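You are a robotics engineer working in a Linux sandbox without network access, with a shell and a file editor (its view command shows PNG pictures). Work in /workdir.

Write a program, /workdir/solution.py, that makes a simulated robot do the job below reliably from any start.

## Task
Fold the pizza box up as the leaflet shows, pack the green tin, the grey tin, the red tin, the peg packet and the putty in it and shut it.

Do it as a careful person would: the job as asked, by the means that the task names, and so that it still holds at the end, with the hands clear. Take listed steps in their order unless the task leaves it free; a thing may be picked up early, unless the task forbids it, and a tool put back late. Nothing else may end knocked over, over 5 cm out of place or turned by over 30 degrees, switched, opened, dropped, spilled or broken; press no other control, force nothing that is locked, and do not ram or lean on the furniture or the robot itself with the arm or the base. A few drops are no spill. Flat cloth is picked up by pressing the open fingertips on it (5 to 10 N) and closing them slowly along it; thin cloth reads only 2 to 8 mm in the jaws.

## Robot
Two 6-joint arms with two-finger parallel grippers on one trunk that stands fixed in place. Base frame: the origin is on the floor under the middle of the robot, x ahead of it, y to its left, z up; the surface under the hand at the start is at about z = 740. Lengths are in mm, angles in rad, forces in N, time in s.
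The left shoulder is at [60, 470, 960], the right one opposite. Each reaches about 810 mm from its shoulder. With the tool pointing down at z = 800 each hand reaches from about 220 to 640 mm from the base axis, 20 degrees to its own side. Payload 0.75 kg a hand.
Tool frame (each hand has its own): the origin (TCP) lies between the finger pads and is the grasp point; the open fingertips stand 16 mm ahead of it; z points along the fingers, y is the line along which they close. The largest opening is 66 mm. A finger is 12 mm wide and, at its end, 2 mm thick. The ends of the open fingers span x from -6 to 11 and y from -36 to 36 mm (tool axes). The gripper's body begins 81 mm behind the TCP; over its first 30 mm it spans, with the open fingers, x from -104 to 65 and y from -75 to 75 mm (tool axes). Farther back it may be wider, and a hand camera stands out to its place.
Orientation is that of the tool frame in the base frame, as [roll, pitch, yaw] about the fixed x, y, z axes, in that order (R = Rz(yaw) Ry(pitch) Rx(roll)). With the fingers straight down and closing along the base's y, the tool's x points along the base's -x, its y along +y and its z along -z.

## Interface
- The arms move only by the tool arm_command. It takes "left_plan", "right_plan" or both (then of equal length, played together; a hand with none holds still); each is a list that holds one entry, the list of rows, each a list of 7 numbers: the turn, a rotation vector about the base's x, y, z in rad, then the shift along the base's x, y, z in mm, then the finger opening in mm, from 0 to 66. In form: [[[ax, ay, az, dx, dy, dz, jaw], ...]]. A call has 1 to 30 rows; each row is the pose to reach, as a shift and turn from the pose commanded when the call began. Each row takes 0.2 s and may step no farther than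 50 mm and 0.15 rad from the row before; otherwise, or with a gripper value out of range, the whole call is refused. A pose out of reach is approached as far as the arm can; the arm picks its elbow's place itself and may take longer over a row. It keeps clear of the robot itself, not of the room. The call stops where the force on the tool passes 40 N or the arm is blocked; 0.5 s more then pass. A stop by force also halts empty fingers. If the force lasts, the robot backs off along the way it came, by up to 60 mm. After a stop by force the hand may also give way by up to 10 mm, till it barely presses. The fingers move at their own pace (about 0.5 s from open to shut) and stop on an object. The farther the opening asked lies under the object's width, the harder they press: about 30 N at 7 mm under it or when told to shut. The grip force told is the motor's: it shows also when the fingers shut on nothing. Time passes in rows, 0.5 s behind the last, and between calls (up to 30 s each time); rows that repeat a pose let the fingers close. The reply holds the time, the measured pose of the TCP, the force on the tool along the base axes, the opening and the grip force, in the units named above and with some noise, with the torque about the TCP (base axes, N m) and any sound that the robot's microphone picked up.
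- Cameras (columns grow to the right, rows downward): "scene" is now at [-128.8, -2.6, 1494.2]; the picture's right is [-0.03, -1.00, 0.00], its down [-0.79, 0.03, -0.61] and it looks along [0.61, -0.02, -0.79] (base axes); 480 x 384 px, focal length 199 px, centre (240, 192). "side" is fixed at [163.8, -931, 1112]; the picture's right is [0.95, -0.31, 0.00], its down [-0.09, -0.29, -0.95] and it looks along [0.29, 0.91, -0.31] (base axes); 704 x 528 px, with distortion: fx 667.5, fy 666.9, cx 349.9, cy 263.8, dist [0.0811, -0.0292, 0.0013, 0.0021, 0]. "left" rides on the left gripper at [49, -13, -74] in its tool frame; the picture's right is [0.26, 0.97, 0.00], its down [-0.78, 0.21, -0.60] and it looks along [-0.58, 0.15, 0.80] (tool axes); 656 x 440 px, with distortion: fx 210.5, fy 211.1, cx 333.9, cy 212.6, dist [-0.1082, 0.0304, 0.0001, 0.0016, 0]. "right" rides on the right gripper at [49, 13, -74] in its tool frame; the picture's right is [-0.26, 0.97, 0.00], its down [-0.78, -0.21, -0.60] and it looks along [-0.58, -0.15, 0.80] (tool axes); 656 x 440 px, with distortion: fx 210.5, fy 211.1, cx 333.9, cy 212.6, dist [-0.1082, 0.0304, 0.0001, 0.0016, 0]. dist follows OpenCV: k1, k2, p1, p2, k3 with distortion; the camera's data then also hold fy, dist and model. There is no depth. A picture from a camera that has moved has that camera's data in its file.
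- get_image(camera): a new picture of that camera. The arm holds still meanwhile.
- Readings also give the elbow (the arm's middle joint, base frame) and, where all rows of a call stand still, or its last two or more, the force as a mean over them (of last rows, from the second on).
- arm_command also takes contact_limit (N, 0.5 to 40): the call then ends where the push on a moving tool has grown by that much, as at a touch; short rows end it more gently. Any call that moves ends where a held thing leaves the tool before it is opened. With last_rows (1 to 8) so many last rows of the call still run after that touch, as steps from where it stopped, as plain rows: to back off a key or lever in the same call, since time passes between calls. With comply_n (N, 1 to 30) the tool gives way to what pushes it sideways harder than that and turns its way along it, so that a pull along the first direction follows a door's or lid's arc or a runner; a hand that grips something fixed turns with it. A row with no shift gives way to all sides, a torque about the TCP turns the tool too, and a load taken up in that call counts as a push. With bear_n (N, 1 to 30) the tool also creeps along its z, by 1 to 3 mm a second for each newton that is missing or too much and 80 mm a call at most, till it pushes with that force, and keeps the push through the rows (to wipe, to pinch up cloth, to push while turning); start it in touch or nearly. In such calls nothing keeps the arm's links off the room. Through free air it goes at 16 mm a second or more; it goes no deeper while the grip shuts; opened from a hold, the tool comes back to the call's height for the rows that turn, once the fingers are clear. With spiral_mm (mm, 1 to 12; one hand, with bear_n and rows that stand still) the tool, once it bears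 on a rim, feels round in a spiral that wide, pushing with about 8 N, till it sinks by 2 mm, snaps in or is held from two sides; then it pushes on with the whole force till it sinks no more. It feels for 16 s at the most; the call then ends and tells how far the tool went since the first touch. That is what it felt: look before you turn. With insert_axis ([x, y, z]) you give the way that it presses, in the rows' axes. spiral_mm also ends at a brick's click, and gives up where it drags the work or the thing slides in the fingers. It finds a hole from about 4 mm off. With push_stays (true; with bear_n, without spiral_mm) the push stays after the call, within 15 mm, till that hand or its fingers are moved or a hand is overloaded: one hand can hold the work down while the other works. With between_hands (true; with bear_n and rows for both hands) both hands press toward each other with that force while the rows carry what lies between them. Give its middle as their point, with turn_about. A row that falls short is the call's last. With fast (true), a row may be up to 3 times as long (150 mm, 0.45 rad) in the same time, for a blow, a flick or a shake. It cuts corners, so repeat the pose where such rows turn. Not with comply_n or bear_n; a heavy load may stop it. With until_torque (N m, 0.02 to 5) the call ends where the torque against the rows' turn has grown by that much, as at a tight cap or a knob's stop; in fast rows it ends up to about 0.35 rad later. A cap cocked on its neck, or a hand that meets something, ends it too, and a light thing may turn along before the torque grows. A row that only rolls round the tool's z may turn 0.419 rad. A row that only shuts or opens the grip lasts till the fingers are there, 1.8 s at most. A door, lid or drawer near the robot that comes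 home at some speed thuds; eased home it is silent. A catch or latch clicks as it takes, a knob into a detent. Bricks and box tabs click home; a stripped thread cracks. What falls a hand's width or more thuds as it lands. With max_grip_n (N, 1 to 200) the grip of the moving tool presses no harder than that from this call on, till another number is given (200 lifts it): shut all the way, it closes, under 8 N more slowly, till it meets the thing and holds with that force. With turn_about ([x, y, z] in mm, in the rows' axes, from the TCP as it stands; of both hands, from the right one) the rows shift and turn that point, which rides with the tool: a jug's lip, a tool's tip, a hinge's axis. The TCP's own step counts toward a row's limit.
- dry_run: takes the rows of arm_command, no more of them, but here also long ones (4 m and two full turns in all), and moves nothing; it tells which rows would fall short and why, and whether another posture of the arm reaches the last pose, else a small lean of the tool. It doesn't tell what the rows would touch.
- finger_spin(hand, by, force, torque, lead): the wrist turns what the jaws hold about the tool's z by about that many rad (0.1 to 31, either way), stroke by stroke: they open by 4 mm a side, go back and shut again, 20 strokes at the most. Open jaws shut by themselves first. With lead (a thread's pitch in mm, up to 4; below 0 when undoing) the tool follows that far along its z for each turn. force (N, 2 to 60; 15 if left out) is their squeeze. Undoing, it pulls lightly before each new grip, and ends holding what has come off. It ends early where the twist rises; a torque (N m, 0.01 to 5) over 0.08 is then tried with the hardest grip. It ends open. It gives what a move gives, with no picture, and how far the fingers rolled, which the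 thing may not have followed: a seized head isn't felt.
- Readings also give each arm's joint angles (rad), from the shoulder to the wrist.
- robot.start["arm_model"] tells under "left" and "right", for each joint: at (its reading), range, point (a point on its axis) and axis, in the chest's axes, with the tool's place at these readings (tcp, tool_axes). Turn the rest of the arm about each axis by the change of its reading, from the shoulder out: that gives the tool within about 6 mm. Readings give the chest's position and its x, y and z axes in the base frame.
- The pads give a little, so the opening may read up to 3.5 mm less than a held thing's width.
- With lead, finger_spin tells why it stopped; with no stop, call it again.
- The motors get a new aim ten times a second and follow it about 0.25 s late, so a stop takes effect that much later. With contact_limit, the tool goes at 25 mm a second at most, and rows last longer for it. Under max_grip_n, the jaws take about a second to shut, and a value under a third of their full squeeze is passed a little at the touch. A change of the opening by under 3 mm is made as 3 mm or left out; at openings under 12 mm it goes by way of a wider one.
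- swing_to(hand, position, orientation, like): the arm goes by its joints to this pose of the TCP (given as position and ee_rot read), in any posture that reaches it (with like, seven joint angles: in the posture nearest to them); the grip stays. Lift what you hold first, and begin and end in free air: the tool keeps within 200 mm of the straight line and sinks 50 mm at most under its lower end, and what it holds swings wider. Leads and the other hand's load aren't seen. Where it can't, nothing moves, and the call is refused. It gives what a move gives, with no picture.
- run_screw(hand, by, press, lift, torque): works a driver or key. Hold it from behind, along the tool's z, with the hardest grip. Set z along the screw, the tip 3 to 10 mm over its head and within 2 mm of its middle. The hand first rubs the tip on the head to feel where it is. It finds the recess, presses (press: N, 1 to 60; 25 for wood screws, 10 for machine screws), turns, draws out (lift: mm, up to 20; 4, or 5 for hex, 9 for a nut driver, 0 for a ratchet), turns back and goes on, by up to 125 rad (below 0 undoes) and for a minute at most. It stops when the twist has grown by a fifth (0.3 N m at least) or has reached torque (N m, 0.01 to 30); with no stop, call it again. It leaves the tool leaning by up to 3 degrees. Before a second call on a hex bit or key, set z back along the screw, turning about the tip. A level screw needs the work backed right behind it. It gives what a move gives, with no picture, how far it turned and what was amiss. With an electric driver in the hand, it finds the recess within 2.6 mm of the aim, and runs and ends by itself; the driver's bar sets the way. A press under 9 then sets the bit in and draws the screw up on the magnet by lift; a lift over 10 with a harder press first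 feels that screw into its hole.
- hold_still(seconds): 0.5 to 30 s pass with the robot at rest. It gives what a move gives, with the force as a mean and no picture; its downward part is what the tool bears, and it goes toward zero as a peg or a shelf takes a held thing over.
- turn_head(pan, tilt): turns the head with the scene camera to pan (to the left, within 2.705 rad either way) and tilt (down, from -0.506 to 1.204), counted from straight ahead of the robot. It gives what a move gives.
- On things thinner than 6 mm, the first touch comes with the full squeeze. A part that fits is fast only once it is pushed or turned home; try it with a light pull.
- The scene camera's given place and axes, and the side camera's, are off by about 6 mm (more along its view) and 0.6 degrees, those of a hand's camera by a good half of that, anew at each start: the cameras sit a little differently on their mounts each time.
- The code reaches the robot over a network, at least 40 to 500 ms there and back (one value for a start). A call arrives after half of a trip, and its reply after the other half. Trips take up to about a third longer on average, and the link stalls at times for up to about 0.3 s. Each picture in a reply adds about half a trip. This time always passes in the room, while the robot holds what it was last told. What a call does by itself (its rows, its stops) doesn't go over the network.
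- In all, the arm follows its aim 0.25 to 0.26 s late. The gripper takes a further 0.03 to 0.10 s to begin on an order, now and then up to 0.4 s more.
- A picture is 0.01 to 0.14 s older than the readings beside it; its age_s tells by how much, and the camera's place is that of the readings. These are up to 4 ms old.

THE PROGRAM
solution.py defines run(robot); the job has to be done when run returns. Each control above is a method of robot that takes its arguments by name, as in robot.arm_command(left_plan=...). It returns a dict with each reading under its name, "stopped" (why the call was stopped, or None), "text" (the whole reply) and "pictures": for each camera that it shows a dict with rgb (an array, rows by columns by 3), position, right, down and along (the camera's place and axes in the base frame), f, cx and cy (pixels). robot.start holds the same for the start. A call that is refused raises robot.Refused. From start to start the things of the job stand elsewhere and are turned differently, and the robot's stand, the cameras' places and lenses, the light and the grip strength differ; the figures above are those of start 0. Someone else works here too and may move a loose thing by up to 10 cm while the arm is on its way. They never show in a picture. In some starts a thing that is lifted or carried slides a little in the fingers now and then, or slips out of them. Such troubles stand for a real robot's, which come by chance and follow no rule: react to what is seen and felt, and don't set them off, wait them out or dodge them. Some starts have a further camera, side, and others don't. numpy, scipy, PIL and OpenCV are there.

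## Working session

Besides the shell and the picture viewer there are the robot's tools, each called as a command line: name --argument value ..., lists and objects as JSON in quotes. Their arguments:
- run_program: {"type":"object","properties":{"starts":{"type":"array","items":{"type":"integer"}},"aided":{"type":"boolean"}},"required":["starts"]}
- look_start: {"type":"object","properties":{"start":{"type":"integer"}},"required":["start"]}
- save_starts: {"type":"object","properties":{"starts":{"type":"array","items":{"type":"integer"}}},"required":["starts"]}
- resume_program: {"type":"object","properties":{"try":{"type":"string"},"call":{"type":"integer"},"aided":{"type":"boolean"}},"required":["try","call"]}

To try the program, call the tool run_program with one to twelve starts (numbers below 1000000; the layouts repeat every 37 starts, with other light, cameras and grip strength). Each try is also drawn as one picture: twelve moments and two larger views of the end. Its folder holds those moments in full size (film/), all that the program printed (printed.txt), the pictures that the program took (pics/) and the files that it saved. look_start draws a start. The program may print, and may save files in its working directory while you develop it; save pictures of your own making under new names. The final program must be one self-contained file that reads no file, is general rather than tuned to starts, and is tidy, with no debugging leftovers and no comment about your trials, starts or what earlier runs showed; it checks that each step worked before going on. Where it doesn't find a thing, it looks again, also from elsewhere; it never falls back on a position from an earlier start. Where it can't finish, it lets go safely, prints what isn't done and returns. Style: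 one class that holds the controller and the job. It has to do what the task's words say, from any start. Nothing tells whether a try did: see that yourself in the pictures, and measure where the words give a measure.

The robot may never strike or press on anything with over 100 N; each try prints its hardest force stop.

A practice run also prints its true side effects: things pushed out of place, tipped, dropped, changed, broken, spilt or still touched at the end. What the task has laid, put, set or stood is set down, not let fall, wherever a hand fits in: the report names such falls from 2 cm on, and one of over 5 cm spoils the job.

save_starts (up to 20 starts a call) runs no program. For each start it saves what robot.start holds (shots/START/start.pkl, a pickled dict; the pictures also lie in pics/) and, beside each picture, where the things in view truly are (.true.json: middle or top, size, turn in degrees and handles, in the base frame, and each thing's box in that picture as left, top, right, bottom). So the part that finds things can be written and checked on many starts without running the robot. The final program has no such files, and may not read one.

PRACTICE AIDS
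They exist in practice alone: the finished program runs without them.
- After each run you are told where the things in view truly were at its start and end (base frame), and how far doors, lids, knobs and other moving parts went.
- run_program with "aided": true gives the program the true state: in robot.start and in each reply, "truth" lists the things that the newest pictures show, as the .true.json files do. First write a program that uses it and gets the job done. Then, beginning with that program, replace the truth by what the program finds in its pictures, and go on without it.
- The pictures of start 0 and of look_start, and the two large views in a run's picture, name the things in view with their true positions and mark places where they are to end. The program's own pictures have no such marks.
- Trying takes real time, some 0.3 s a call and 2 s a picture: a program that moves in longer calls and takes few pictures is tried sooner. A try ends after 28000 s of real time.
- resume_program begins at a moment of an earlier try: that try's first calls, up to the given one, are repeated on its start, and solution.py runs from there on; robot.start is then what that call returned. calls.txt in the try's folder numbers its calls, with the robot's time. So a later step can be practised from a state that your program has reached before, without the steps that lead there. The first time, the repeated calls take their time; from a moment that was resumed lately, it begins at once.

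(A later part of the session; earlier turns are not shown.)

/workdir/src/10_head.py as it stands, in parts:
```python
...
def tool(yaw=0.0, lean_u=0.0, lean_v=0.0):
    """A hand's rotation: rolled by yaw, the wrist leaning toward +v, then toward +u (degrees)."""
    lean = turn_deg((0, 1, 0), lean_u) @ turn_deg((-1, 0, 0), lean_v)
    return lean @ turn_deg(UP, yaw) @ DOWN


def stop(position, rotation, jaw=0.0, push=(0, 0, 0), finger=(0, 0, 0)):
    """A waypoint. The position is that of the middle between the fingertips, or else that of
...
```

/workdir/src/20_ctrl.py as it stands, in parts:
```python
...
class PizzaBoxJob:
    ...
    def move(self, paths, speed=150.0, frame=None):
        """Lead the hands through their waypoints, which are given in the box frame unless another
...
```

```bash
cd /workdir && cat src/35_things.py; tail -30 src/20_ctrl.py
```

```text
    # ------------------------------------------------------------ getting about
    def here(self, hand):
        """The hand's last waypoint in the box frame."""
        return carried(inverse(self.box()), self.last_stop(hand))

    def raised(self, hand, height):
        """The hand's last waypoint without its push and at least this high."""
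        now = self.here(hand)
        return stop([*now.pose[:2, 3], max(height, now.pose[2, 3])], now.pose[:3, :3], now.jaw)

    def eased(self, hand, waypoint):
        """The waypoint, leant as far as the arm needs to reach it."""
        leant = inverse(self.box()) @ self.reachable(hand, self.box() @ waypoint.pose, 0)
        return stop(leant[:3, 3], leant[:3, :3], waypoint.jaw, waypoint.push)

    def travel(self, goals, frame=None, linger=False):
        """Go up, over the box and down to a waypoint for each hand."""
        height, paths = max(90, self.box_top() + 30), {}
        for hand, goal in goals.items():
            if frame is not None:
                goal = carried(inverse(self.box()) @ frame, goal)
            above = stop([*goal.pose[:2, 3], max(height, goal.pose[2, 3])], goal.pose[:3, :3], goal.jaw)
            paths[hand] = [self.eased(hand, self.raised(hand, height)), self.eased(hand, above)]
            paths[hand] += [goal] * (1 + linger)
        self.move(paths)

    def hold_down(self, hand, spot, rotation, brace=(0, 0), force=27.0):
        """From just above it, press the box on the table with the shut fingers."""
        self.move({hand: [stop([*spot, CARD - 0.8], rotation, finger=UP),
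                          stop([*spot, CARD - 0.8], rotation, 0, [*brace, -force], UP)]}, 25)

    def let_up(self, hand):
        now = self.here(hand)
        self.move({hand: [self.raised(hand, 0), self.raised(hand, now.pose[2, 3] + 8)]}, 40)

    def gap(self, hand):
        return self.reply[hand + "_finger_gap"]

    def let_go(self):
        """Set down what is carried, release what is pinched and draw both hands back."""
        for hand in HANDS:
            self.move({hand: [self.raised(hand, 0)]}, 40)
            now = self.here(hand)
            if self.gap(hand) > now.jaw + 14:
                self.move({hand: [stop([*now.pose[:2, 3], 9], now.pose[:3, :3])]}, 40)
            if self.gap(hand) > now.jaw + 0.8:
                self.grip(hand, min(self.gap(hand) + 20, OPEN))
        paths = {}
        for hand in HANDS:
            now = self.here(hand)
            back = -now.pose[:3, 2] if now.pose[2, 3] > WALL_H + 10 else UP
            paths[hand] = [stop(now.pose[:3, 3] + 60 * back, now.pose[:3, :3], now.jaw)]
        self.move(paths, 60)

    # ------------------------------------------------------------ carrying things
    def obstacles(self, name, place):
        """Points that a hand must keep clear of when it takes or sets the thing at this place."""
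        rim = folded(self.angles, RIM.owners, RIM.points)[::2]
        y, height = (grid.ravel() for grid in np.mgrid[-480:420:20, 0:320:20])
        leaflet = max(LEAFLET_X, place[0] + 35) + LEAFLET_SLOPE * height
        stand = np.linspace((STAND_X, -300, STAND_Z), (STAND_X, 300, STAND_Z), 31)
        return np.vstack([apply(self.box(), rim[rim[:, 2] > 10]), np.c_[leaflet, y, TABLE_Z + height], stand]
                         + [top_face(other, self.things[other]) + TABLE_Z * UP
                            for other in self.things if other != name])

    def awkwardness(self, hand, target, jaw, obstacles, load=None):
        """A cost for how near a pose is to the arm's limits and to the obstacles."""
        slack = self.slack(hand, target)
        room = clearance(target, jaw, obstacles, load) if slack > -0.1 else 0
        return max(0, 15 - 100 * slack, 15 - 400 * slack) + 150 / room if room > 2.5 else np.inf

    def plan_carry(self, name, targets):
        """The best hand, grip and end pose. A target holds x, y, turn, height and a cost."""
        thing, start = THINGS[name], on_table(self.things[name])
        around, grips = self.obstacles(name, self.things[name]), {}
        turns = product(range(0, 360, 15), [0]) if thing.round else product(range(0, 360, 90), (-10, 0, 10))
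        for hand, (yaw, tilt), lean in product(HANDS, turns, range(-50, 51, 5)):
            position = (-np.clip(50 - abs(lean), 3, 10) * sin(lean), 0, 4.5 + TIP_HALF * abs(sin(lean)) + 0.3 * abs(tilt))
            hold = pose(turn_deg(UP, yaw)) @ pose(turn_deg((1, 0, 0), tilt) @ tool(0, lean), position)
            width = thing.size[0 if yaw % 180 else 1]
            cost = (abs(lean) + 1.5 * abs(tilt) + 2.5 * (width - thing.size[1])
                    + self.awkwardness(hand, start @ hold, min(width + 20, OPEN), around))
            if cost < grips.get((hand, width, lean, tilt), (np.inf,))[0]:
                grips[hand, width, lean, tilt] = cost, hold, self.joints_for(hand, start @ hold)[5]
        around, best = self.obstacles(name, WORK_PLACE), SimpleNamespace(cost=np.inf)
        pairs = sorted((grips[key][0] + target[4], key, target) for key, target in product(grips, targets))
        for least, key, (*place, level, _) in pairs:
            if least + 12 > best.cost:
                break
            hand, width, (_, hold, roll) = *key[:2], grips[key]
            end = shifted(on_table(place) @ hold, (level - 1) * UP)
            cost = least + self.awkwardness(hand, end, width + 14, around, thing.size)
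            if cost < best.cost:
                cost += 2 * abs(self.joints_for(hand, end)[5] - roll)
            if cost < best.cost:
                best = SimpleNamespace(cost=cost, hand=hand, hold=hold, width=width, end=end,
                                       place=np.array(place), lean=key[2:])
        if best.cost == np.inf:
            raise Setback(f"no hand gets at the {name}")
        self.dbg(f"plan {name} {self.things[name]} {best.hand} lean {best.lean} w {best.width} to {best.place} cost {best.cost:.0f}")
        return best

    def approach(self, name, targets):
        """Bring a hand over the thing, following it until it lies where it was last seen."""
        for _ in range(5):
            plan, expected = self.plan_carry(name, targets), self.things[name]
            hover = shifted(on_table(expected) @ plan.hold, 42 * UP)
            goals = {hand: stop((340, 330 * s - 60, TABLE_Z + 220), tool(0, 0, 10 * s), OPEN)
                     for hand, s in HANDS.items()}
            goals[plan.hand] = stop(hover[:3, 3], hover[:3, :3], OPEN)
            self.travel(goals, BASE, linger=True)
            if self.glance(plan.hand, name, expected):
                return plan
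        raise Setback(f"the {name} isn't where it seemed to be")

    def way_over(self, name, plan, start):
        """Waypoints that carry the thing as low as the obstacles allow."""
        around = self.obstacles(name, start[:3, 3])
        poses = list(map(self.between(plan.hand, start, plan.end)[0], np.linspace(0, 1, 14)))
        lifts = [next((lift for lift in range(15, 160, 8) if clearance(
            shifted(frame, lift * UP), plan.width, around, THINGS[name].size) > 10), 160) for frame in poses]
        lifts = [min(max(lifts[:k + 2]), max(lifts[max(k - 1, 0):])) for k in range(len(lifts))]
        return [stop(frame[:3, 3] + lift * UP, frame[:3, :3]) for frame, lift in zip(poses, lifts)]

    def carry(self, name, targets):
        """Take the thing to the best of the targets, set it down and see where it lies."""
        plan = self.approach(name, targets)
        hand, start = plan.hand, on_table(self.things.pop(name)) @ plan.hold
        self.move({hand: [stop(start[:3, 3] + lift * UP, start[:3, :3], min(plan.width + 20, OPEN))
                          for lift in (26, 0)]}, 70, BASE)
        if abs(self.grip(hand, 0) + 1.5 - plan.width) > 4.5:
            self.dbg("missed", hand)
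            raise Setback(f"the fingers missed the {name}")
        self.dbg("took", hand)
        self.move({hand: self.way_over(name, plan, start)}, 110, BASE)
        if self.gap(hand) < plan.width - 8:
            raise Setback(f"the {name} slipped from the fingers")
        position, rotation = plan.end[:3, 3], plan.end[:3, :3]
        self.move({hand: [stop(position, rotation)]}, 50, BASE)
        self.dbg("set", hand)
        self.grip(hand, min(plan.width + 14, OPEN))
        self.move({hand: [stop(position + 35 * UP, rotation, min(plan.width + 14, OPEN))]
                   + [stop(position + 65 * UP, rotation, OPEN)] * 2}, 90, BASE)
        self.glance(hand, name, plan.place)

    def vacant(self, name, spot):
        return all(np.hypot(*(place[:2] - spot)) > (THINGS[name].size[0] + THINGS[other].size[0]) / 2 + 12
                   for other, place in self.things.items() if other != name)

    def in_way(self, name, place, margin=8.0):
        """Whether the blank or a finger will need the room that the thing takes at this place."""
        outline = top_face(name, place)
        points = outline + margin * unit(outline - outline.mean(0))
        local = [apply(inverse(on_table(stage)), points) for stage in np.linspace(self.place, WORK_PLACE, 9)[1:]]
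        u, v, _ = local[-1].T
        fingers = (np.abs(u) < 176) & (np.abs(v + 31) < 27) | (np.abs(u) < 40) & (v > 0) & (v < 330)
        return fingers.any() or on_blank(np.array(local)).any()

    def in_box(self, name, place, margin=0.0):
        """Whether the thing at this place lies in the box, clear of where wings and flap go."""
        u, v, _ = apply(inverse(self.box()), top_face(name, place)).T
        return max(np.abs(u).max(), np.abs(v + 6).max()) < 79 - margin

    def remoteness(self, spot):
        """By how much a spot lies beyond the reach of an upright hand."""
        return max(0, min(np.hypot(*(arm.shoulder[:2] - spot)) for arm in self.arms.values()) - 585)

    def parking(self, name, cost=0.0):
        """Targets beside the blank, the cheaper the nearer they are to the thing and to an arm."""
        yaws = np.arange(0, 360, 30) if THINGS[name].round else np.r_[60:121:15, 240:301:15]
        return [(*spot, yaw, 0.0, cost + 0.4 * self.remoteness(spot) + 0.05 * np.hypot(*(self.things[name][:2] - spot)))
                for spot in PARKING if self.vacant(name, spot)
                for yaw in np.radians(yaws) if not self.in_way(name, (*spot, yaw), 14)]

    def slots(self, name):
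        """Targets in the box: the tins belong in a row at the front, the packets behind them."""
        homes, targets = TIN_HOMES if THINGS[name].round else BLOCK_HOMES, []
        for u, v in product(range(-54, 55, 18), range(-64, 45, 12)):
            spot, cost = apply(self.box(), (u, v, 0))[:2], 1.5 * np.linalg.norm(homes - (u, v), axis=1).min()
            if self.vacant(name, spot):
                targets += [(*spot, yaw, CARD, cost) for yaw in self.place[2] + np.radians(np.arange(0, 360, 30))
                            if self.in_box(name, (*spot, yaw), 6)]
        return targets

    def make_room(self):
        """Move the things aside that lie where the blank is to be folded."""
        for _ in range(4):
            self.find(*THINGS)
            blocking = [name for name in THINGS if self.in_way(name, self.things[name])]
            if not blocking:
                return
            for name in sorted(blocking, key=lambda name: -abs(self.things[name][1])):
                self.carry(name, self.parking(name))
        raise Setback("things still lie in the way")

    def pack(self, name):
        """Put a thing in the box; one that lies far off may first be set down nearer."""
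        self.goal = PACK_PLACE
        self.straighten(25, 8)
        if name not in self.things:
            self.find(name)
        for detour in (60, 120, 300, 300):
            place = self.things[name]
            if self.in_box(name, place):
                return
            self.carry(name, self.slots(name) + self.parking(name, detour - 0.5 * self.remoteness(place[:2])))
        raise Setback(f"the {name} isn't in the box")

        goals = {hand: [self.last_stop(hand)] for hand in HANDS}
        harmless = "held thing" in reason
        for hand, arm in self.arms.items():
            push = min(np.linalg.norm(arm.push), arm.most_push)
            if hand in reason and "force" in reason and push > 19.5:
                arm.most_push, harmless = push - 4, True
            self.anchor(hand)
        row = re.search(r"row (\d+)", reason)
        if not (row and harmless):
            raise Setback(reason)
        goals.update({hand: points[:int(row[1])][-1:] for hand, points in rows.items()})
        self.move({hand: [stop(point.pose[:3, 3], point.pose[:3, :3], point.jaw), point]
                   for hand, (point,) in goals.items()}, 40, BASE)
        return int(row[1])

    def grip(self, hand, jaw):
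        """Set the finger opening with the arm at rest; return the opening reached."""
        self.arms[hand].jaw = float(jaw)
        self.play({hand: [self.last_stop(hand)] * 2})
        return self.gap(hand)

    def reachable(self, hand, target, margin=0.1):
        """The pose, leant toward the shoulder by as much as the arm needs to reach it."""
        axis = np.cross((0, 0, 1), self.arms[hand].shoulder - target[:3, 3])
        for degrees in range(60):
            leant = pose(turn_deg(axis, degrees) @ target[:3, :3], target[:3, 3])
            if self.joints_for(hand, leant)[2] > 0.62 + margin:
                break
        return leant
```

```bash
cd /workdir && for d in runs/064_start*; do echo $d; grep -E "\] (over 85|open|pliers|squeezed)|click" $d/out.txt | head -8 | cut -c1-170; done
```

```text
runs/064_start14
[188] over 85 L [ 7.2 47.8 63. ] e[2.2 1.8 1.3] g30 f[ 4 -4  4] | FFE=91 FS=88 NFE=95 NS=86 top=61
[189] open L [ 5.  87.1 60.8] e[-0.  -2.6 -0.1] g64 f[ 7 -9  1] | FFE=89 FS=87 NFE=89 front=85 inner=26 top=72
[190] pliers L [ 0.7 81.6 14.5] e[-4.3 -4.4 -1.5] g40 f[ 1 -4  4] | FFE=90 FS=90 NFE=90 NS=90 front=89 inner=50 top=97
[191] squeezed L [ 3.  93.8 13.1] e[-2.   7.8 -2.9] g9 f[-4  6 11] | NS=89 box=395 -10 741 y-3 t0 front=90 inner=112 top=69
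[192] squeezed L [ 3.  94.2 13.1] e[-2.   2.2 -0.9] g9 f[-6  9  6] | front=91 inner=110 top=70
[193] squeezed L [ 3.3 95.1 12.2] e[-1.7  3.1 -1.8] g12 f[-13  16   8] | inner=102 top=78
  ** call 194 heard click, click
runs/064_start17
[170] over 85 L [ 5.8 45.6 64.9] e[ 0.8 -0.4  3.2] g30 f[ 4 -6  2] | FFE=93 NFE=93 top=55
[171] open L [ 5.2 87.  61.9] e[ 0.2 -2.7  1. ] g64 f[ 7 -9  1] | FFE=89 FS=87 NFE=90 front=87 inner=26 top=67
[172] pliers L [ 2.2 82.8 15. ] e[-2.8 -3.2 -1. ] g40 f[ 1 -3  4] | FFE=90 FS=90 NS=90 front=89 inner=51 top=97
[173] squeezed L [ 2.2 86.7 14.1] e[-2.8  0.7 -1.9] g20 f[-4  3 14] | FS=89 NS=89 front=91 inner=85 top=80
[174] squeezed L [ 2.4 88.5 14.1] e[-2.6 -3.5  0.1] g18 f[-4  8  5] | inner=95 top=74
  ** call 175 heard click, click
[175] squeezed L [ 3.  94.  13.8] e[-2.   2.  -0.2] g13 f[-11  15   9] | inner=101 top=80
runs/064_start18
[145] over 85 L [ 5.6 46.7 66.8] e[0.6 0.7 5.2] g30 f[ 5 -4  4] | FFE=92 NFE=94 NS=86 top=54
[146] open L [ 4.9 86.6 60.5] e[-0.1 -3.2 -0.4] g64 f[ 7 -9  0] | FFE=89 NFE=90 front=87 inner=25 top=71
[147] pliers L [ 2.5 82.8 13.1] e[-2.5 -3.2 -2.9] g39 f[ 0 -3  5] | FFE=90 FS=90 NS=90 front=89 inner=56 top=94
[148] squeezed L [ 3.8 92.3 12.4] e[-1.2  6.3 -3.6] g9 f[-3  4 12] | box=395 -13 741 y2 t0 front=90 inner=111 top=69
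[149] squeezed L [ 3.9 92.6 12.4] e[-1.1  0.6 -1.6] g9 f[-7  9  5] | front=91 inner=109 top=71
  ** call 150 heard click, click
[150] squeezed L [ 3.8 94.1 11.8] e[-1.2  2.1 -2.2] g12 f[-11  14   5] | inner=100 top=80
runs/064_start37
[198] over 85 L [ 5.6 45.9 64.7] e[ 0.6 -0.1  3.1] g30 f[ 5 -4  3] | FFE=94 NFE=94 top=55
[199] open L [ 4.3 87.2 61.2] e[-0.7 -2.5  0.3] g64 f[ 7 -8  1] | FFE=89 NFE=89 front=84 inner=28 top=69
[200] pliers L [ 0.4 82.3 12.7] e[-4.6 -3.7 -3.3] g40 f[ 0 -3  4] | FFE=90 FS=89 NFE=90 NS=89 front=88 inner=61 top=90
[201] squeezed L [ 1.9 91.6 11. ] e[-3.1  5.6 -5. ] g9 f[-2  2  9] | box=397 -14 741 y-1 t0 front=90 inner=111 top=69
[202] squeezed L [ 1.8 91.9 10.8] e[-3.2 -0.1 -3.2] g9 f[-8 10  4] | front=91 inner=109 top=71
[203] squeezed L [ 1.9 93.2 10.6] e[-3.1  1.2 -3.4] g12 f[-10  12   4] | inner=106 top=75
[213] squeezed L [ 5.6 89.4 17.4] e[ 0.6 -0.6 -0.6] g8 f[2 0 5] | box=397 -19 741 y-1 t0 front=90 inner=104 top=77
[214] squeezed L [ 5.7 89.9 17. ] e[ 0.7 -2.1  3. ] g9 f[-6  6  7] | inner=101 top=79
runs/064_start41
[150] over 85 L [ 5.8 47.3 64.8] e[0.8 1.3 3.1] g30 f[ 5 -5  4] | FFE=93 NFE=94 top=55
[151] open L [ 4.9 87.3 61.1] e[-0.1 -2.5  0.2] g64 f[ 8 -8  1] | FFE=89 NFE=89 front=85 inner=28 top=69
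[152] pliers L [ 0.4 83.4 12.5] e[-4.6 -2.6 -3.5] g40 f[ 0 -3  4] | FFE=90 FS=90 NFE=90 NS=90 front=89 inner=55 top=96
[153] squeezed L [ 2.1 92.4 11.6] e[-2.9  6.4 -4.4] g9 f[-3  2 10] | FS=89 NS=89 front=90 inner=112 top=69
[154] squeezed L [ 2.2 92.6 11.5] e[-2.8  0.6 -2.5] g9 f[-7  8  5] | inner=109 top=71
  ** call 155 heard click, click
[155] squeezed L [ 2.5 93.7 10.7] e[-2.5  1.7 -3.3] g13 f[-12  14   5] | box=392 -14 741 y0 t0 front=91 inner=101 top=80
runs/064_start42
[175] over 85 L [ 5.3 48.2 62.7] e[0.3 2.2 1. ] g30 f[ 3 -4  4] | NFE=95 NS=88 top=77
[176] open L [ 4.4 87.5 60.8] e[-0.6 -2.2 -0.1] g64 f[ 7 -9  0] | FFE=89 NFE=89 front=85 inner=8 top=86
[177] pliers L [ 1.7 84.2 13.9] e[-3.3 -1.8 -2.1] g39 f[ 1 -4  3] | FFE=90 FS=90 NFE=90 NS=90 front=89 inner=52 top=97
[178] squeezed L [ 1.8 90.4 13.1] e[-3.2  4.4 -2.9] g17 f[-3  4 12] | FS=89 NS=89 front=91 inner=97 top=73
[179] squeezed L [ 2.5 94.2 12.9] e[-2.5  2.2 -1.1] g9 f[-9 12  8] | inner=108 top=72
  ** call 180 heard click, click
[180] squeezed L [ 2.7 95.9 12.1] e[-2.3  3.9 -1.9] g13 f[-11  16   8] | inner=101 top=80
runs/064_start44
[163] over 85 L [ 5.5 47.  65.5] e[0.5 1.  3.9] g30 f[ 6 -6  3] | top=54
[164] open L [ 4.7 87.8 60.9] e[-0.3 -1.9 -0. ] g64 f[ 6 -9  2] | FFE=89 NFE=89 front=84 inner=27 top=70
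[165] pliers L [ 1.  83.8 14.9] e[-4.  -2.2 -1.1] g40 f[ 2 -3  5] | FFE=90 FS=90 NFE=90 NS=90 front=89 inner=52 top=97
[166] squeezed L [ 2.2 93.3 13.6] e[-2.8  7.3 -2.4] g9 f[-3  5 14] | NS=89 box=383 -11 741 y3 t0 front=90 inner=111 top=69
[167] squeezed L [ 2.2 93.5 13.6] e[-2.8  1.5 -0.4] g9 f[-9 12  9] | front=91 inner=109 top=71
  ** call 168 heard click, click
[168] squeezed L [ 2.3 94.9 13. ] e[-2.7  2.9 -1. ] g13 f[-10  16   8] | box=384 -11 741 y3 t0 inner=101 top=80
runs/064_start46
[164] over 85 L [ 5.2 46.8 63.3] e[0.2 0.8 1.6] g30 f[ 5 -6  3] | FFE=92 NFE=94 top=59
[165] open L [ 4.2 86.6 61.6] e[-0.8 -3.2  0.7] g64 f[ 6 -8  1] | FFE=89 NFE=91 front=87 inner=27 top=67
[166] pliers L [ 1.8 82.3 14.5] e[-3.2 -3.7 -1.5] g40 f[ 1 -4  4] | FFE=90 FS=90 NFE=90 NS=90 box=398 -9 741 y1 t0 front=89 inner=51 top=97
[167] squeezed L [ 3.2 92.8 13.9] e[-1.8  6.8 -2.1] g9 f[-4  1 14] | box=398 -10 741 y0 t0 front=90 inner=111 top=69
[168] squeezed L [ 3.1 93.  13.8] e[-1.9  1.  -0.2] g9 f[-7  9  7] | front=91 inner=109 top=71
  ** call 169 heard click, click
[169] squeezed L [ 3.1 94.1 13.2] e[-1.9  2.1 -0.8] g12 f[-11  14   6] | inner=100 top=80
runs/064_start48
[191] over 85 L [ 6.3 46.4 64.7] e[1.3 0.4 3.1] g30 f[ 6 -6  3] | FFE=92 NFE=95 NS=86 top=61
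[192] open L [ 5.5 86.8 60.6] e[ 0.5 -3.  -0.3] g64 f[ 8 -9  0] | FFE=89 NFE=90 NS=87 front=86 inner=21 top=74
[193] pliers L [ 2.7 82.7 14.4] e[-2.3 -3.3 -1.6] g40 f[ 1 -3  5] | FFE=90 FS=90 NS=90 front=89 inner=52 top=97
[194] squeezed L [ 2.8 86.  14. ] e[-2.2 -0.  -2. ] g23 f[ 0 -2 11] | FS=89 NS=89 front=91 inner=75 top=87
[195] squeezed L [ 2.9 86.7 14.5] e[-2.1 -5.3  0.5] g22 f[-6  6  4] | inner=78 top=85
[196] squeezed L [ 3.  87.9 14.6] e[-2.  -4.1  0.6] g24 f[-8 11  6] | FFE=92 NFE=92 inner=81 top=82
runs/064_start53
[206] over 85 L [ 6.8 47.1 64.4] e[1.8 1.1 2.8] g30 f[ 5 -6  3] | FFE=93 NFE=94 top=58
[207] open L [ 5.2 86.7 61.8] e[ 0.2 -3.1  0.9] g64 f[ 7 -8  1] | FFE=89 FS=87 NFE=89 front=85 inner=25 top=70
[208] pliers L [ 2.8 82.5 14.9] e[-2.2 -3.5 -1.1] g39 f[ 1 -4  5] | FFE=90 FS=90 NFE=90 NS=90 front=89 inner=51 top=97
[209] squeezed L [ 4.3 93.  13.7] e[-0.7  7.  -2.3] g9 f[-5  5 12] | FS=89 NS=89 box=386 -11 741 y2 t0 front=90 inner=111 top=69
[210] squeezed L [ 4.3 93.2 13.6] e[-0.7  1.2 -0.4] g9 f[-7 12  7] | front=91 inner=109 top=71
  ** call 211 heard click, click
[211] squeezed L [ 4.3 94.5 13.1] e[-0.7  2.5 -0.9] g12 f[-10  15   8] | inner=101 top=80
```

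```bash
cd /workdir && for d in runs/0[456]*_start*; do f=$d/out.txt; [ -f $f ] || continue; p=$(grep -E "\] pliers" $f | head -1 | cut -c1-70); [ -z "$p" ] && continue; s=$(grep -E "\] squeezed" $f | sed -E 's/.* g([0-9]+) f.*/\1/' | head -6 | tr '\n' ' '); c=$(grep -c "heard click" $f); echo "$(basename $d) $p || $s || $c"; done | tail -80
```

```text
052_start12 [167] pliers L [ 1.9 83.6 11. ] e[-3.1 -2.4 -3. ] g39 f[ 1 -2  2] | FF || 9 9 12  || 0
052_start16 [207] pliers L [ 2.  82.8 12.8] e[-3.  -3.2 -1.2] g39 f[ 2 -4  4] | FF || 9 9 12  || 1
056_start0 [168] pliers L [ 0.6 83.3 10.3] e[-4.4 -2.7 -3.7] g39 f[ 1 -1  3] | FS || 9 9 13  || 1
056_start1 [174] pliers L [ 1.5 83.1 10.7] e[-3.5 -2.9 -3.3] g40 f[ 0 -4  4] | FF || 9 9 13  || 1
056_start2 [118] pliers L [ 2.4 83.8  9.5] e[-2.6 -2.2 -4.5] g40 f[ 0 -2  3] | FS || 9 9 13  || 1
056_start3 [162] pliers L [ 0.5 83.3  9.5] e[-4.5 -2.7 -4.5] g40 f[-1 -2  2] | FF || 9 9 13  || 1
056_start4 [175] pliers L [ 1.8 83.8 12.6] e[-3.2 -2.2 -1.4] g39 f[-1 -1  4] | FF || 21 9 13  || 1
056_start7 [193] pliers L [ 1.4 83.2 12.6] e[-3.6 -2.8 -1.4] g40 f[ 1 -4  4] | FF || 9 9 12  || 1
058_start10 [175] pliers L [ 1.3 82.6 12.4] e[-3.7 -3.4 -1.6] g40 f[ 0 -4  4] | FF || 9 9 13  || 1
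058_start11 [167] pliers L [ 1.3 81.3 10.1] e[-3.7 -4.7 -3.9] g40 f[ 0 -2  2] | FF || 21 9 13  || 1
058_start12 [163] pliers L [ 1.9 81.9 11.2] e[-3.1 -4.1 -2.8] g40 f[ 1 -4  3] | FF || 9 9 13  || 1
058_start13 [174] pliers L [ 2.2 83.  12.4] e[-2.8 -3.  -1.6] g40 f[ 0 -3  4] | FF || 20 9 13  || 1
058_start2 [122] pliers L [ 1.7 83.8 10.3] e[-3.3 -2.2 -3.7] g40 f[ 0 -3  3] | FF || 9 9 13  || 1
058_start5 [166] pliers L [ 1.9 82.9 11.2] e[-3.1 -3.1 -2.8] g39 f[ 2 -4  3] | FF || 9 9 13  || 1
058_start6 [187] pliers L [ 2.4 79.5 13.4] e[-2.6 -6.5 -0.6] g40 f[ 2 -4  4] | FF || 28 13 11  || 0
058_start7 [203] pliers L [ 1.2 82.5 12.3] e[-3.8 -3.5 -1.7] g40 f[ 1 -3  5] | FF || 9 9 13  || 1
058_start8 [159] pliers L [ 2.2 83.  13. ] e[-2.8 -3.  -1. ] g40 f[ 0 -2  4] | FF || 9 9 13  || 1
058_start9 [190] pliers L [ 0.7 83.9 10.2] e[-4.3 -2.1 -3.8] g40 f[ 0 -3  3] | FF || 9 10 13  || 1
059_start6 [190] pliers L [ 5.7 78.9 22.1] e[ 0.7 -7.1  8.1] g38 f[ 1 -2 12] | FF || 28 9 12  || 0
060_start6 [186] pliers L [ 2.  85.  10.4] e[-3.  -1.  -3.6] g38 f[0 0 1] | FFE=8 || 26 26 26  || 0
061_start6 [186] pliers L [ 1.6 84.4  9.4] e[-3.4 -1.6 -4.6] g39 f[-2 -1  1] | FF || 28 28 28  || 0
062_start14 [209] pliers L [ 1.  82.   8.7] e[-4.  -4.  -5.3] g40 f[ 2 -4  2] | FF || 9 9 12  || 0
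062_start15 [150] pliers L [ 1.3 82.1 11.2] e[-3.7 -3.9 -2.8] g40 f[ 1 -3  3] | FF || 9 9 12  || 1
062_start16 [197] pliers L [ 2.2 82.3 10.7] e[-2.8 -3.7 -3.3] g40 f[ 3 -5  2] | FF || 9 9 13  || 1
062_start17 [137] pliers L [ 1.5 83.9 12.3] e[-3.5 -2.1 -1.7] g40 f[ 1 -4  5] | FF || 20 9 13  || 1
062_start18 [198] pliers L [ 1.5 83.9 12. ] e[-3.5 -2.1 -2. ] g39 f[ 1 -3  4] | FF || 9 9 13  || 1
062_start19 [171] pliers L [ 1.2 81.5 10.8] e[-3.8 -4.5 -3.2] g40 f[ 1 -3  2] | FF || 22 9 13  || 1
062_start2 [130] pliers L [ 3.1 83.6 12.4] e[-1.9 -2.4 -1.6] g40 f[ 1 -3  5] | FS || 9 9 13  || 1
062_start38 [205] pliers L [ 1.8 85.4 11. ] e[-3.2 -0.6 -3. ] g40 f[ 2 -3  4] | FF || 9 9 13  || 1
062_start40 [161] pliers L [ 1.4 83.9  9.8] e[-3.6 -2.1 -4.2] g40 f[-1 -1  2] | FF || 9 9 13  || 1
062_start6 [172] pliers L [ 0.5 82.9 10.6] e[-4.5 -3.1 -3.4] g40 f[-1 -1  3] | FF || 9 9 12  || 1
062_start8 [199] pliers L [ 2.1 83.1 11.1] e[-2.9 -2.9 -2.9] g39 f[-1  0  3] | FF || 9 9 13  || 1
064_start14 [190] pliers L [ 0.7 81.6 14.5] e[-4.3 -4.4 -1.5] g40 f[ 1 -4  4] | FF || 9 9 12  || 1
064_start17 [172] pliers L [ 2.2 82.8 15. ] e[-2.8 -3.2 -1. ] g40 f[ 1 -3  4] | FF || 20 18 13  || 1
064_start18 [147] pliers L [ 2.5 82.8 13.1] e[-2.5 -3.2 -2.9] g39 f[ 0 -3  5] | FF || 9 9 12  || 1
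064_start37 [200] pliers L [ 0.4 82.3 12.7] e[-4.6 -3.7 -3.3] g40 f[ 0 -3  4] | FF || 9 9 12 8 9 11  || 1
064_start41 [152] pliers L [ 0.4 83.4 12.5] e[-4.6 -2.6 -3.5] g40 f[ 0 -3  4] | FF || 9 9 13  || 1
064_start42 [177] pliers L [ 1.7 84.2 13.9] e[-3.3 -1.8 -2.1] g39 f[ 1 -4  3] | FF || 17 9 13  || 1
064_start44 [165] pliers L [ 1.  83.8 14.9] e[-4.  -2.2 -1.1] g40 f[ 2 -3  5] | FF || 9 9 13  || 1
064_start46 [166] pliers L [ 1.8 82.3 14.5] e[-3.2 -3.7 -1.5] g40 f[ 1 -4  4] | FF || 9 9 12  || 1
064_start48 [193] pliers L [ 2.7 82.7 14.4] e[-2.3 -3.3 -1.6] g40 f[ 1 -3  5] | FF || 23 22 24  || 0
064_start53 [208] pliers L [ 2.8 82.5 14.9] e[-2.2 -3.5 -1.1] g39 f[ 1 -4  5] | FF || 9 9 12  || 1
```

```bash
cd /workdir && cat dev/at.py dev/stub.py dev/devkit.py; cat solution.py; sed -n 188,200p runs/064_start48/calls.txt | cut -c1-200
```

```text
"""at.py run call : make the state after that call (from the log) the resume checkpoint"""
import sys,glob,pickle
run=sorted(glob.glob(f'/workdir/runs/{sys.argv[1]}*'))[0]; L=pickle.load(open(run+'/log.pkl','rb'))
e=[e for e in L if e[0]==int(sys.argv[2])][0]; d=pickle.loads(e[4]); assert 'left_position' in e[3],e[1]
d['reply']=e[3]; pickle.dump(d,open('/workdir/tmp/ck.pkl','wb')); open('/workdir/dev/resume.txt','w').write('/workdir/tmp/ck.pkl'); print('resume',run.split('/')[-1],e[0])
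import sys
open('/workdir/solution.py','w').write("import sys; sys.path.insert(0,'/workdir/dev')\nfrom devkit import *\ndef exp(j):\n"+''.join('    '+l for l in sys.stdin)+"def run(robot): harness(robot,exp)\n")
"""dev harness: builds the program from src/, adds logging + checkpoints."""
import glob, pickle, os, time, json, sys, traceback
SRC=''.join(open(f).read() for f in sorted(glob.glob('/workdir/src/*.py')))
for _q in filter(None,os.environ.get('SUB','').split(';;')): _a,_b=_q.split('=>'); assert _a in SRC; SRC=SRC.replace(_a,_b)
_p=f'/tmp/built_{os.getpid()}.py'; open(_p,'w').write(SRC)
exec(compile(SRC,_p,'exec'))
np.set_printoptions(suppress=True,linewidth=200,precision=1)
TN={'front wall':'front','wall top':'top','inner wall':'inner','back wall':'back','lid':'lid','lid flap':'flap'}
for a,b in(('left','far'),('right','near')):
    TN.update({a+' side':b+' side',a+' front ear':b+' front ear',a+' back ear':b+' back ear',a+' lid wing':b+' wing'})
SH={n:''.join(w[0] for w in n.split()).upper() if ' ' in n else n for n in PANELS}
def tangles(truth): return {TN[t['name'][10:]]:t['now'] for t in truth or [] if t['name'][10:] in TN and 'now' in t}
def tstr(truth):
    b=[t for t in truth or [] if t['name']=='pizza box']
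    s='box %.0f %.0f %.0f y%.0f t%s '%(*b[0]['centre'],(b[0]['yaw'])%360-180,b[0]['tilt']) if b else ''
    return s+' '.join('%s=%.*f'%(SH[n],abs(a)<10,a) for n,a in sorted(tangles(truth).items()) if abs(a)>=.3)
class Spy:
    def __init__(s,robot,n=0): s._r=robot; s.Refused=robot.Refused; s.start=robot.start; s.n=n; s.log=[]; s.truth=robot.start.get('truth'); s.job=None; s.fits=[]; s.known={t['name']:dict(t,n=n) for t in s.truth or []}
    def __getattr__(s,name):
        def f(**kw):
            s.n+=1; r=getattr(s._r,name)(**kw); s.truth=r.get('truth'); s.known.update({t['name']:dict(t,n=s.n) for t in s.truth or []})
            s.log.append((s.n,name,kw,{k:v for k,v in r.items() if k!='pictures'},s.job.state() if s.job else None))
            if r.get('stopped'): print('  !! call',s.n,'stopped:',r['stopped'])
            for k in r:
                if not k.startswith(('left','right','chest','head','stop')) and k not in('stopped','text','time','truth','pictures','taken'): print('  ** call',s.n,k,r[k])
            return r
        return f
class Dev(PizzaBoxJob):
    def __init__(s,robot):
        s.t0=time.time()
        if robot.start['time']>0.01:
            path=open('/workdir/dev/resume.txt').read().strip(); d=pickle.load(open(path,'rb'))
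            s.robot=Spy(robot,d.pop('_n')); s.__dict__.update(d); s.reply=robot.start if 'left_position' in robot.start else d['reply']; s.resumed=True
        else: super().__init__(Spy(robot)); s.resumed=False
        s.robot.job=s
        for a in s.arms.values(): a.__dict__.setdefault('most_push',30)
        s.__dict__.setdefault('goal',WORK_PLACE)
    def state(s): return pickle.dumps(dict({k:v for k,v in s.__dict__.items() if k not in('robot','t0','reply')},_n=s.robot.n,reply={k:v for k,v in s.reply.items() if k!='pictures'}))
    def check(s,name):
        s.reply=s.robot.hold_still(seconds=.5); open(f'ck_{name}.pkl','wb').write(s.state()); print('CHECKPOINT',name,'call',s.robot.n,'t',s.reply['time'],'real',round(time.time()-s.t0))
    def err(s,h): return s.box()[:3,:3].T@(s.tip(h)[:3,3]-s.aim(h)[:3,3])
    def say(s,tag,*hands,pics=()):
        for c in pics: s.look(c)
        print(f'[{s.robot.n}] {tag}',*[f"{h[0].upper()} {apply(inverse(s.box()),s.tip(h)[:3,3])} e{s.err(h)} g{s.reply[h+'_finger_gap']:.0f} f{np.round(s.reply[h+'_wrist_force']).astype(int)}" for h in hands],'|',*s.changed())
    dbg=say
    def changed(s):
        old=s.__dict__.setdefault('_old',{}); T=s.robot.truth; new={SH[n]:'%.*f'%(int(.5<abs(a)<5),a+.001) for n,a in tangles(T).items()}; new.update(box=tstr([t for t in T or [] if t['name']=='pizza box'])[4:-1])
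        out=[f'{k}={v}' for k,v in sorted(new.items()) if v and old.get(k,'0').lstrip('-')!=v.lstrip('-')]; old.update(new); return out
    def true_place(s):
        b=[t for t in s.robot.truth or [] if t['name']=='pizza box']
        return np.array([b[0]['centre'][0]+5,b[0]['centre'][1]-.7,s.true_yaw(b[0])]) if b else s.place
    def true_yaw(s,b):
        P={t['name'][10:]:np.array(t['pivot'][:2]) for t in s.robot.truth if 'pivot' in t}
        if 'front wall' in P and 'back wall' in P: d=P['front wall']-P['back wall']; return (np.arctan2(-d[0],d[1])+np.radians(b['yaw']%360-180))/2
        return np.radians(b['yaw']%360-180)
    def locate(s):
        if hasattr(s,'dry'): return
        s.place=s.true_place(); s.angles.update(tangles(s.robot.truth))
    def bm(s,speed=150,**paths): return s.move({h:p if isinstance(p,list) else [p] for h,p in paths.items()},speed)
def harness(robot,fn):
    j=Dev(robot); so=sys.stdout; sys.stdout=open('out.txt','w',buffering=1)
    open('built.py','w').write(SRC)
    try: fn(j)
    except Exception: traceback.print_exc(file=sys.stdout)
    finally: pickle.dump(j.robot.log,open('log.pkl','wb')); pickle.dump(j.robot.fits,open('fits.pkl','wb')); print('real',round(time.time()-j.t0)); sys.stdout=so
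def loadpic(path):
    p=json.load(open(path[:-4]+'.json')); p['rgb']=cv2.imread(path)[:,:,::-1].copy(); return p


# ---- v2 harness: whole job with truth comparison
def _true_place(s):
    T=s.robot.known; b=T['pizza box']; yaw=np.radians(b['yaw']%360-180)
    return np.array([*b['centre'][:2],yaw])
def _tomine(s,p):
    F=s.__dict__.get('_fix',np.eye(4))@on_table(p); return np.array([F[0,3],F[1,3],np.arctan2(F[1,0],F[0,0])])
def _calibrate(s,views):
    r=PizzaBoxJob.calibrate(s,views)
    if s.robot.known: s._fix=s.box()@inverse(on_table(_true_place(s))); print('frame offset',(s.place-_true_place(s))*(1,1,57.3))
    return r
def _fit_box(s,views,moved):
    if not s.robot.known: 
        q=PizzaBoxJob.fit_box(s,views,moved); print(f'[{s.robot.n}] fit {q:.2f}',s.place*(1,1,57.3),' '.join('%s=%.0f'%(SH[n],a) for n,a in s.angles.items() if a)); return q
    before=(s.place.copy(),dict(s.angles)); q=PizzaBoxJob.fit_box(s,views,moved)
    tp=_tomine(s,_true_place(s)); ta=tangles(list(s.robot.known.values())); fresh=tangles([t for t in s.robot.known.values() if t['n']>=s.robot.n-2])
    s.robot.fits.append(dict(n=s.robot.n,before=before,moved=moved,place=tp,angles=ta,fresh=fresh,errors=pickle.loads(pickle.dumps(s.errors))))
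    e=(s.place-tp)*(1,1,57.3); bad={n:a for n,a in fresh.items() if abs(a-s.angles[n])>2.5}
    print(f'[{s.robot.n}] fit {q:.2f}',s.place*(1,1,57.3),'err',e,' '.join('%s=%.0f(%.0f)'%(SH[n],s.angles[n],a) for n,a in fresh.items() if n in bad or n in moved))
    if CHEAT:
        if np.abs(e).max()>3: s.place=tp; print('  CHEAT place')
        s.angles.update({n:a for n,a in bad.items() if abs(a-s.angles[n])>4}); q=1
    return q
CHEAT=False
Dev.calibrate=_calibrate; Dev.fit_box=_fit_box; del Dev.locate
def _dbg(s,tag,*hands,pics=(),thing=None):
    if thing in s.robot.known:
        t=s.robot.known[thing]; p=_tomine(s,[*t['centre'][:2],np.radians(t['yaw'])]); e=(s.things[thing]-p)*(1,1,57.3); e[2]=0 if THINGS[thing].round else (e[2]+90)%180-90
        tag+=f" err {e} z {t['centre'][2]:.0f} tilt {t['tilt']}"
    s.say(tag,*hands,pics=pics)
Dev.dbg=_dbg
def job(j,first=0,last=99,tries=2,cheat=False):
    global CHEAT; CHEAT=cheat
    for k,(title,step) in enumerate(j.steps()):
        if first<=k<=last:
            print('== STEP',k,title)
            if not j.attempt(title,step,tries):
                print('FAILED',k,title); j.say('end',pics=['scene']); return
            j.check(str(k))
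    print('FINISHED')
import sys; sys.path.insert(0,'/workdir/dev')
from devkit import *
def exp(j):
    job(j,0,99,6)
def run(robot): harness(robot,exp)
188 468.6 s arm_command
189 469.8 s arm_command
190 470.9 s arm_command
191 472.1 s arm_command
192 476.9 s arm_command
193 480.5 s arm_command
194 481.8 s arm_command
195 483.0 s arm_command
196 484.1 s arm_command
197 485.3 s arm_command
198 487.3 s arm_command
199 490.9 s arm_command
200 493.7 s arm_command
```

```bash
cd /workdir && cp -r src tmp/src_ctx9_start && python3 dev/at.py 064_start48 194 && python3 dev/stub.py <<'E'
j.dbg('start','left')
for w,f in ((16,0),(17,2),(19,2),(21,2)):
    j.move({"left":[stop((5,90,w),tool(0,0,-4),0,(0,0,f))]},30)
    j.dbg('lift %d %d'%(w,f),'left')
    if j.gap('left')<11: break
for lean in (-7,-12,-16):
    j.move({"left": [stop((5, 92, 14), tool(0, 0, lean), 0, (0, 0, -4))]}, 30)
    j.dbg('lean','left')
E
```

```text
resume 064_start48 194
```

resume_program --try "064_start48" --call 194 --aided true

```text
start 48: the program ran to its end; ended at 488 s after 5 calls; force stops 1, the hardest at 40 N; side effects: pz box is still touched; pz box front is still touched; pz box inner is still touched; picture: runs/065_start48/film.png
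truly, at the start (base frame, mm): pizza box middle [328.0, 127.0, 741.0], turned 165.0 degrees; green tin middle [499.0, 35.0, 752.0], turned 11.0 degrees; pizza box inside top [327.0, 126.0, 743.0], turned 165.0 degrees; grey tin middle [699.0, 255.0, 752.0], turned -141.0 degrees; red tin middle [552.0, 82.0, 752.0], turned -176.0 degrees; peg packet middle [603.0, 234.0, 749.0], turned 98.0 degrees; putty middle [473.0, -82.0, 750.0], turned 82.0 degrees; anchor locker middle [507.0, 420.0, 747.0], turned -90.0 degrees; small gun middle [445.0, 446.0, 747.0], turned -90.0 degrees; small gun middle [395.0, 446.0, 747.0], turned -90.0 degrees; pizza box inner wall middle [375.0, 304.0, 741.0], turned to -0.0 degrees (shut 90.0, open 0.0); radome middle [507.0, 475.0, 751.0], turned -90.0 degrees; pizza box wall top middle [368.0, 275.0, 741.0], turned to -0.0 degrees (shut 90.0, open 0.0); small gun middle [345.0, 446.0, 747.0], turned -90.0 degrees; pizza box left front ear middle [474.0, 215.0, 741.0], turned to -0.0 degrees (shut 90.0, open 0.0); pizza box front wall middle [360.0, 246.0, 741.0], turned to -0.0 degrees (shut 90.0, open 0.0)
truly, at the end (base frame, mm): pizza box middle [388.0, -26.0, 741.0], turned -180.0 degrees; green tin middle [568.0, 95.0, 752.0], turned 42.0 degrees; pizza box inside top [388.0, -27.0, 743.0], turned -180.0 degrees; grey tin middle [699.0, 255.0, 752.0], turned -141.0 degrees; red tin middle [567.0, 171.0, 752.0], turned -117.0 degrees; peg packet middle [603.0, 234.0, 749.0], turned 98.0 degrees; putty middle [571.0, -214.0, 750.0], turned 60.0 degrees; pizza box inner wall middle [388.0, 64.0, 769.0], turned to 100.7 degrees (shut 90.0, open 0.0); pizza box front wall middle [388.0, 71.0, 768.0], turned to 90.5 degrees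 (shut 90.0, open 0.0); pizza box wall top middle [388.0, 67.0, 795.0], turned to 79.7 degrees (shut 90.0, open 0.0); pizza box left front ear middle [450.0, 68.0, 769.0], turned to 90.0 degrees (shut 90.0, open 0.0); pizza box right front ear middle [325.0, 67.0, 769.0], turned to 90.0 degrees (shut 90.0, open 0.0); pizza box back wall middle [388.0, -149.0, 741.0], turned to 0.2 degrees (shut 90.0, open 0.0); pizza box right side middle [296.0, -26.0, 768.0], turned to 88.7 degrees (shut 90.0, open 0.0); pizza box right back ear middle [292.0, -148.0, 768.0], turned to -7.7 degrees (shut 90.0, open 0.0); pizza box left side middle [480.0, -26.0, 768.0], turned to 88.8 degrees (shut 90.0, open 0.0)
truly, parts that move: pizza box inner wall turns from 90 (shut) to 0 (open) degrees: -0 at the start, -1.5 to 110.7 on the way, 100.7 at the end; pizza box wall top turns from 90 (shut) to 0 (open) degrees: -0 at the start, -0 to 96.9 on the way, 79.7 at the end; pizza box left front ear turns from 90 (shut) to 0 (open) degrees: -0 at the start, -27.7 to 149.3 on the way, 90 at the end; pizza box front wall turns from 90 (shut) to 0 (open) degrees: -0 at the start, -0 to 90.6 on the way, 90.5 at the end; pizza box lid turns from 90 (shut) to 0 (open) degrees: 0 at the start, 0 to 0 on the way, 0 at the end; pizza box left lid wing turns from 90 (shut) to 0 (open) degrees: 0 at the start, 0 to 0.2 on the way, 0.2 at the end; pizza box back wall turns from 90 (shut) to 0 (open) degrees: -0 at the start, -0 to 0.3 on the way, 0.2 at the end; pizza box right front ear turns from 90 (shut) to 0 (open) degrees: -0 at the start, -19.7 to 149.8 on the way, 90 at the end
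```

```bash
cd /workdir && ./o | cut -c1-200
```

```text
== /workdir/runs/065_start48
[194] start L [ 2.9 86.2 14. ] e[-2.1  0.2 -2. ] g23 f[ 0 -1 11] | FS=89 NS=89 front=91 inner=75 top=87
[195] lift 16 0 L [ 2.7 88.7 14.6] e[-2.3 -1.3 -1.4] g17 f[ 5 -8 -4] | inner=94 top=75
[196] lift 17 2 L [ 3.3 92.7 15. ] e[-1.7  2.7 -2. ] g9 f[-2  1 -8] | box=387 -26 741 y0 t0 front=90 inner=111 top=69
[197] lean L [ 3.6 92.8 15.1] e[-1.4  0.8  1.1] g9 f[-8 12  9] | box=388 -26 741 y0 t0 front=91 inner=108 top=73
[198] lean L [ 3.6 94.5 14.5] e[-1.4  2.5  0.5] g12 f[-11  14  10] | inner=101 top=79
  ** call 199 heard click, click
[199] lean L [ 3.8 95.8 14. ] e[-1.2  3.8 -0. ] g16 f[-14  18   8] | top=80
real 14
```

```bash
cd /workdir && cat tmp/ed.py 2>/dev/null || find . -name ed.py | xargs cat; cat py
```

```text
def sub(p,*pairs):
    import glob; p=glob.glob('/workdir/src/'+p+'*')[0] if '/' not in p else p
    s=open(p).read()
    for a,b in pairs:
        if isinstance(a,tuple): i=s.index(a[0]); k=s.index(a[1],i) if a[1] else len(s); s=s[:i]+b+s[k:]; continue
        assert a in s,a
        s=s.replace(a,b)
    open(p,'w').write(s)
#!/bin/bash
cd /workdir; rm -f tmp/a.png; PYTHONPATH=$PYTHONPATH:/workdir/dev exec python3 "$@"
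```

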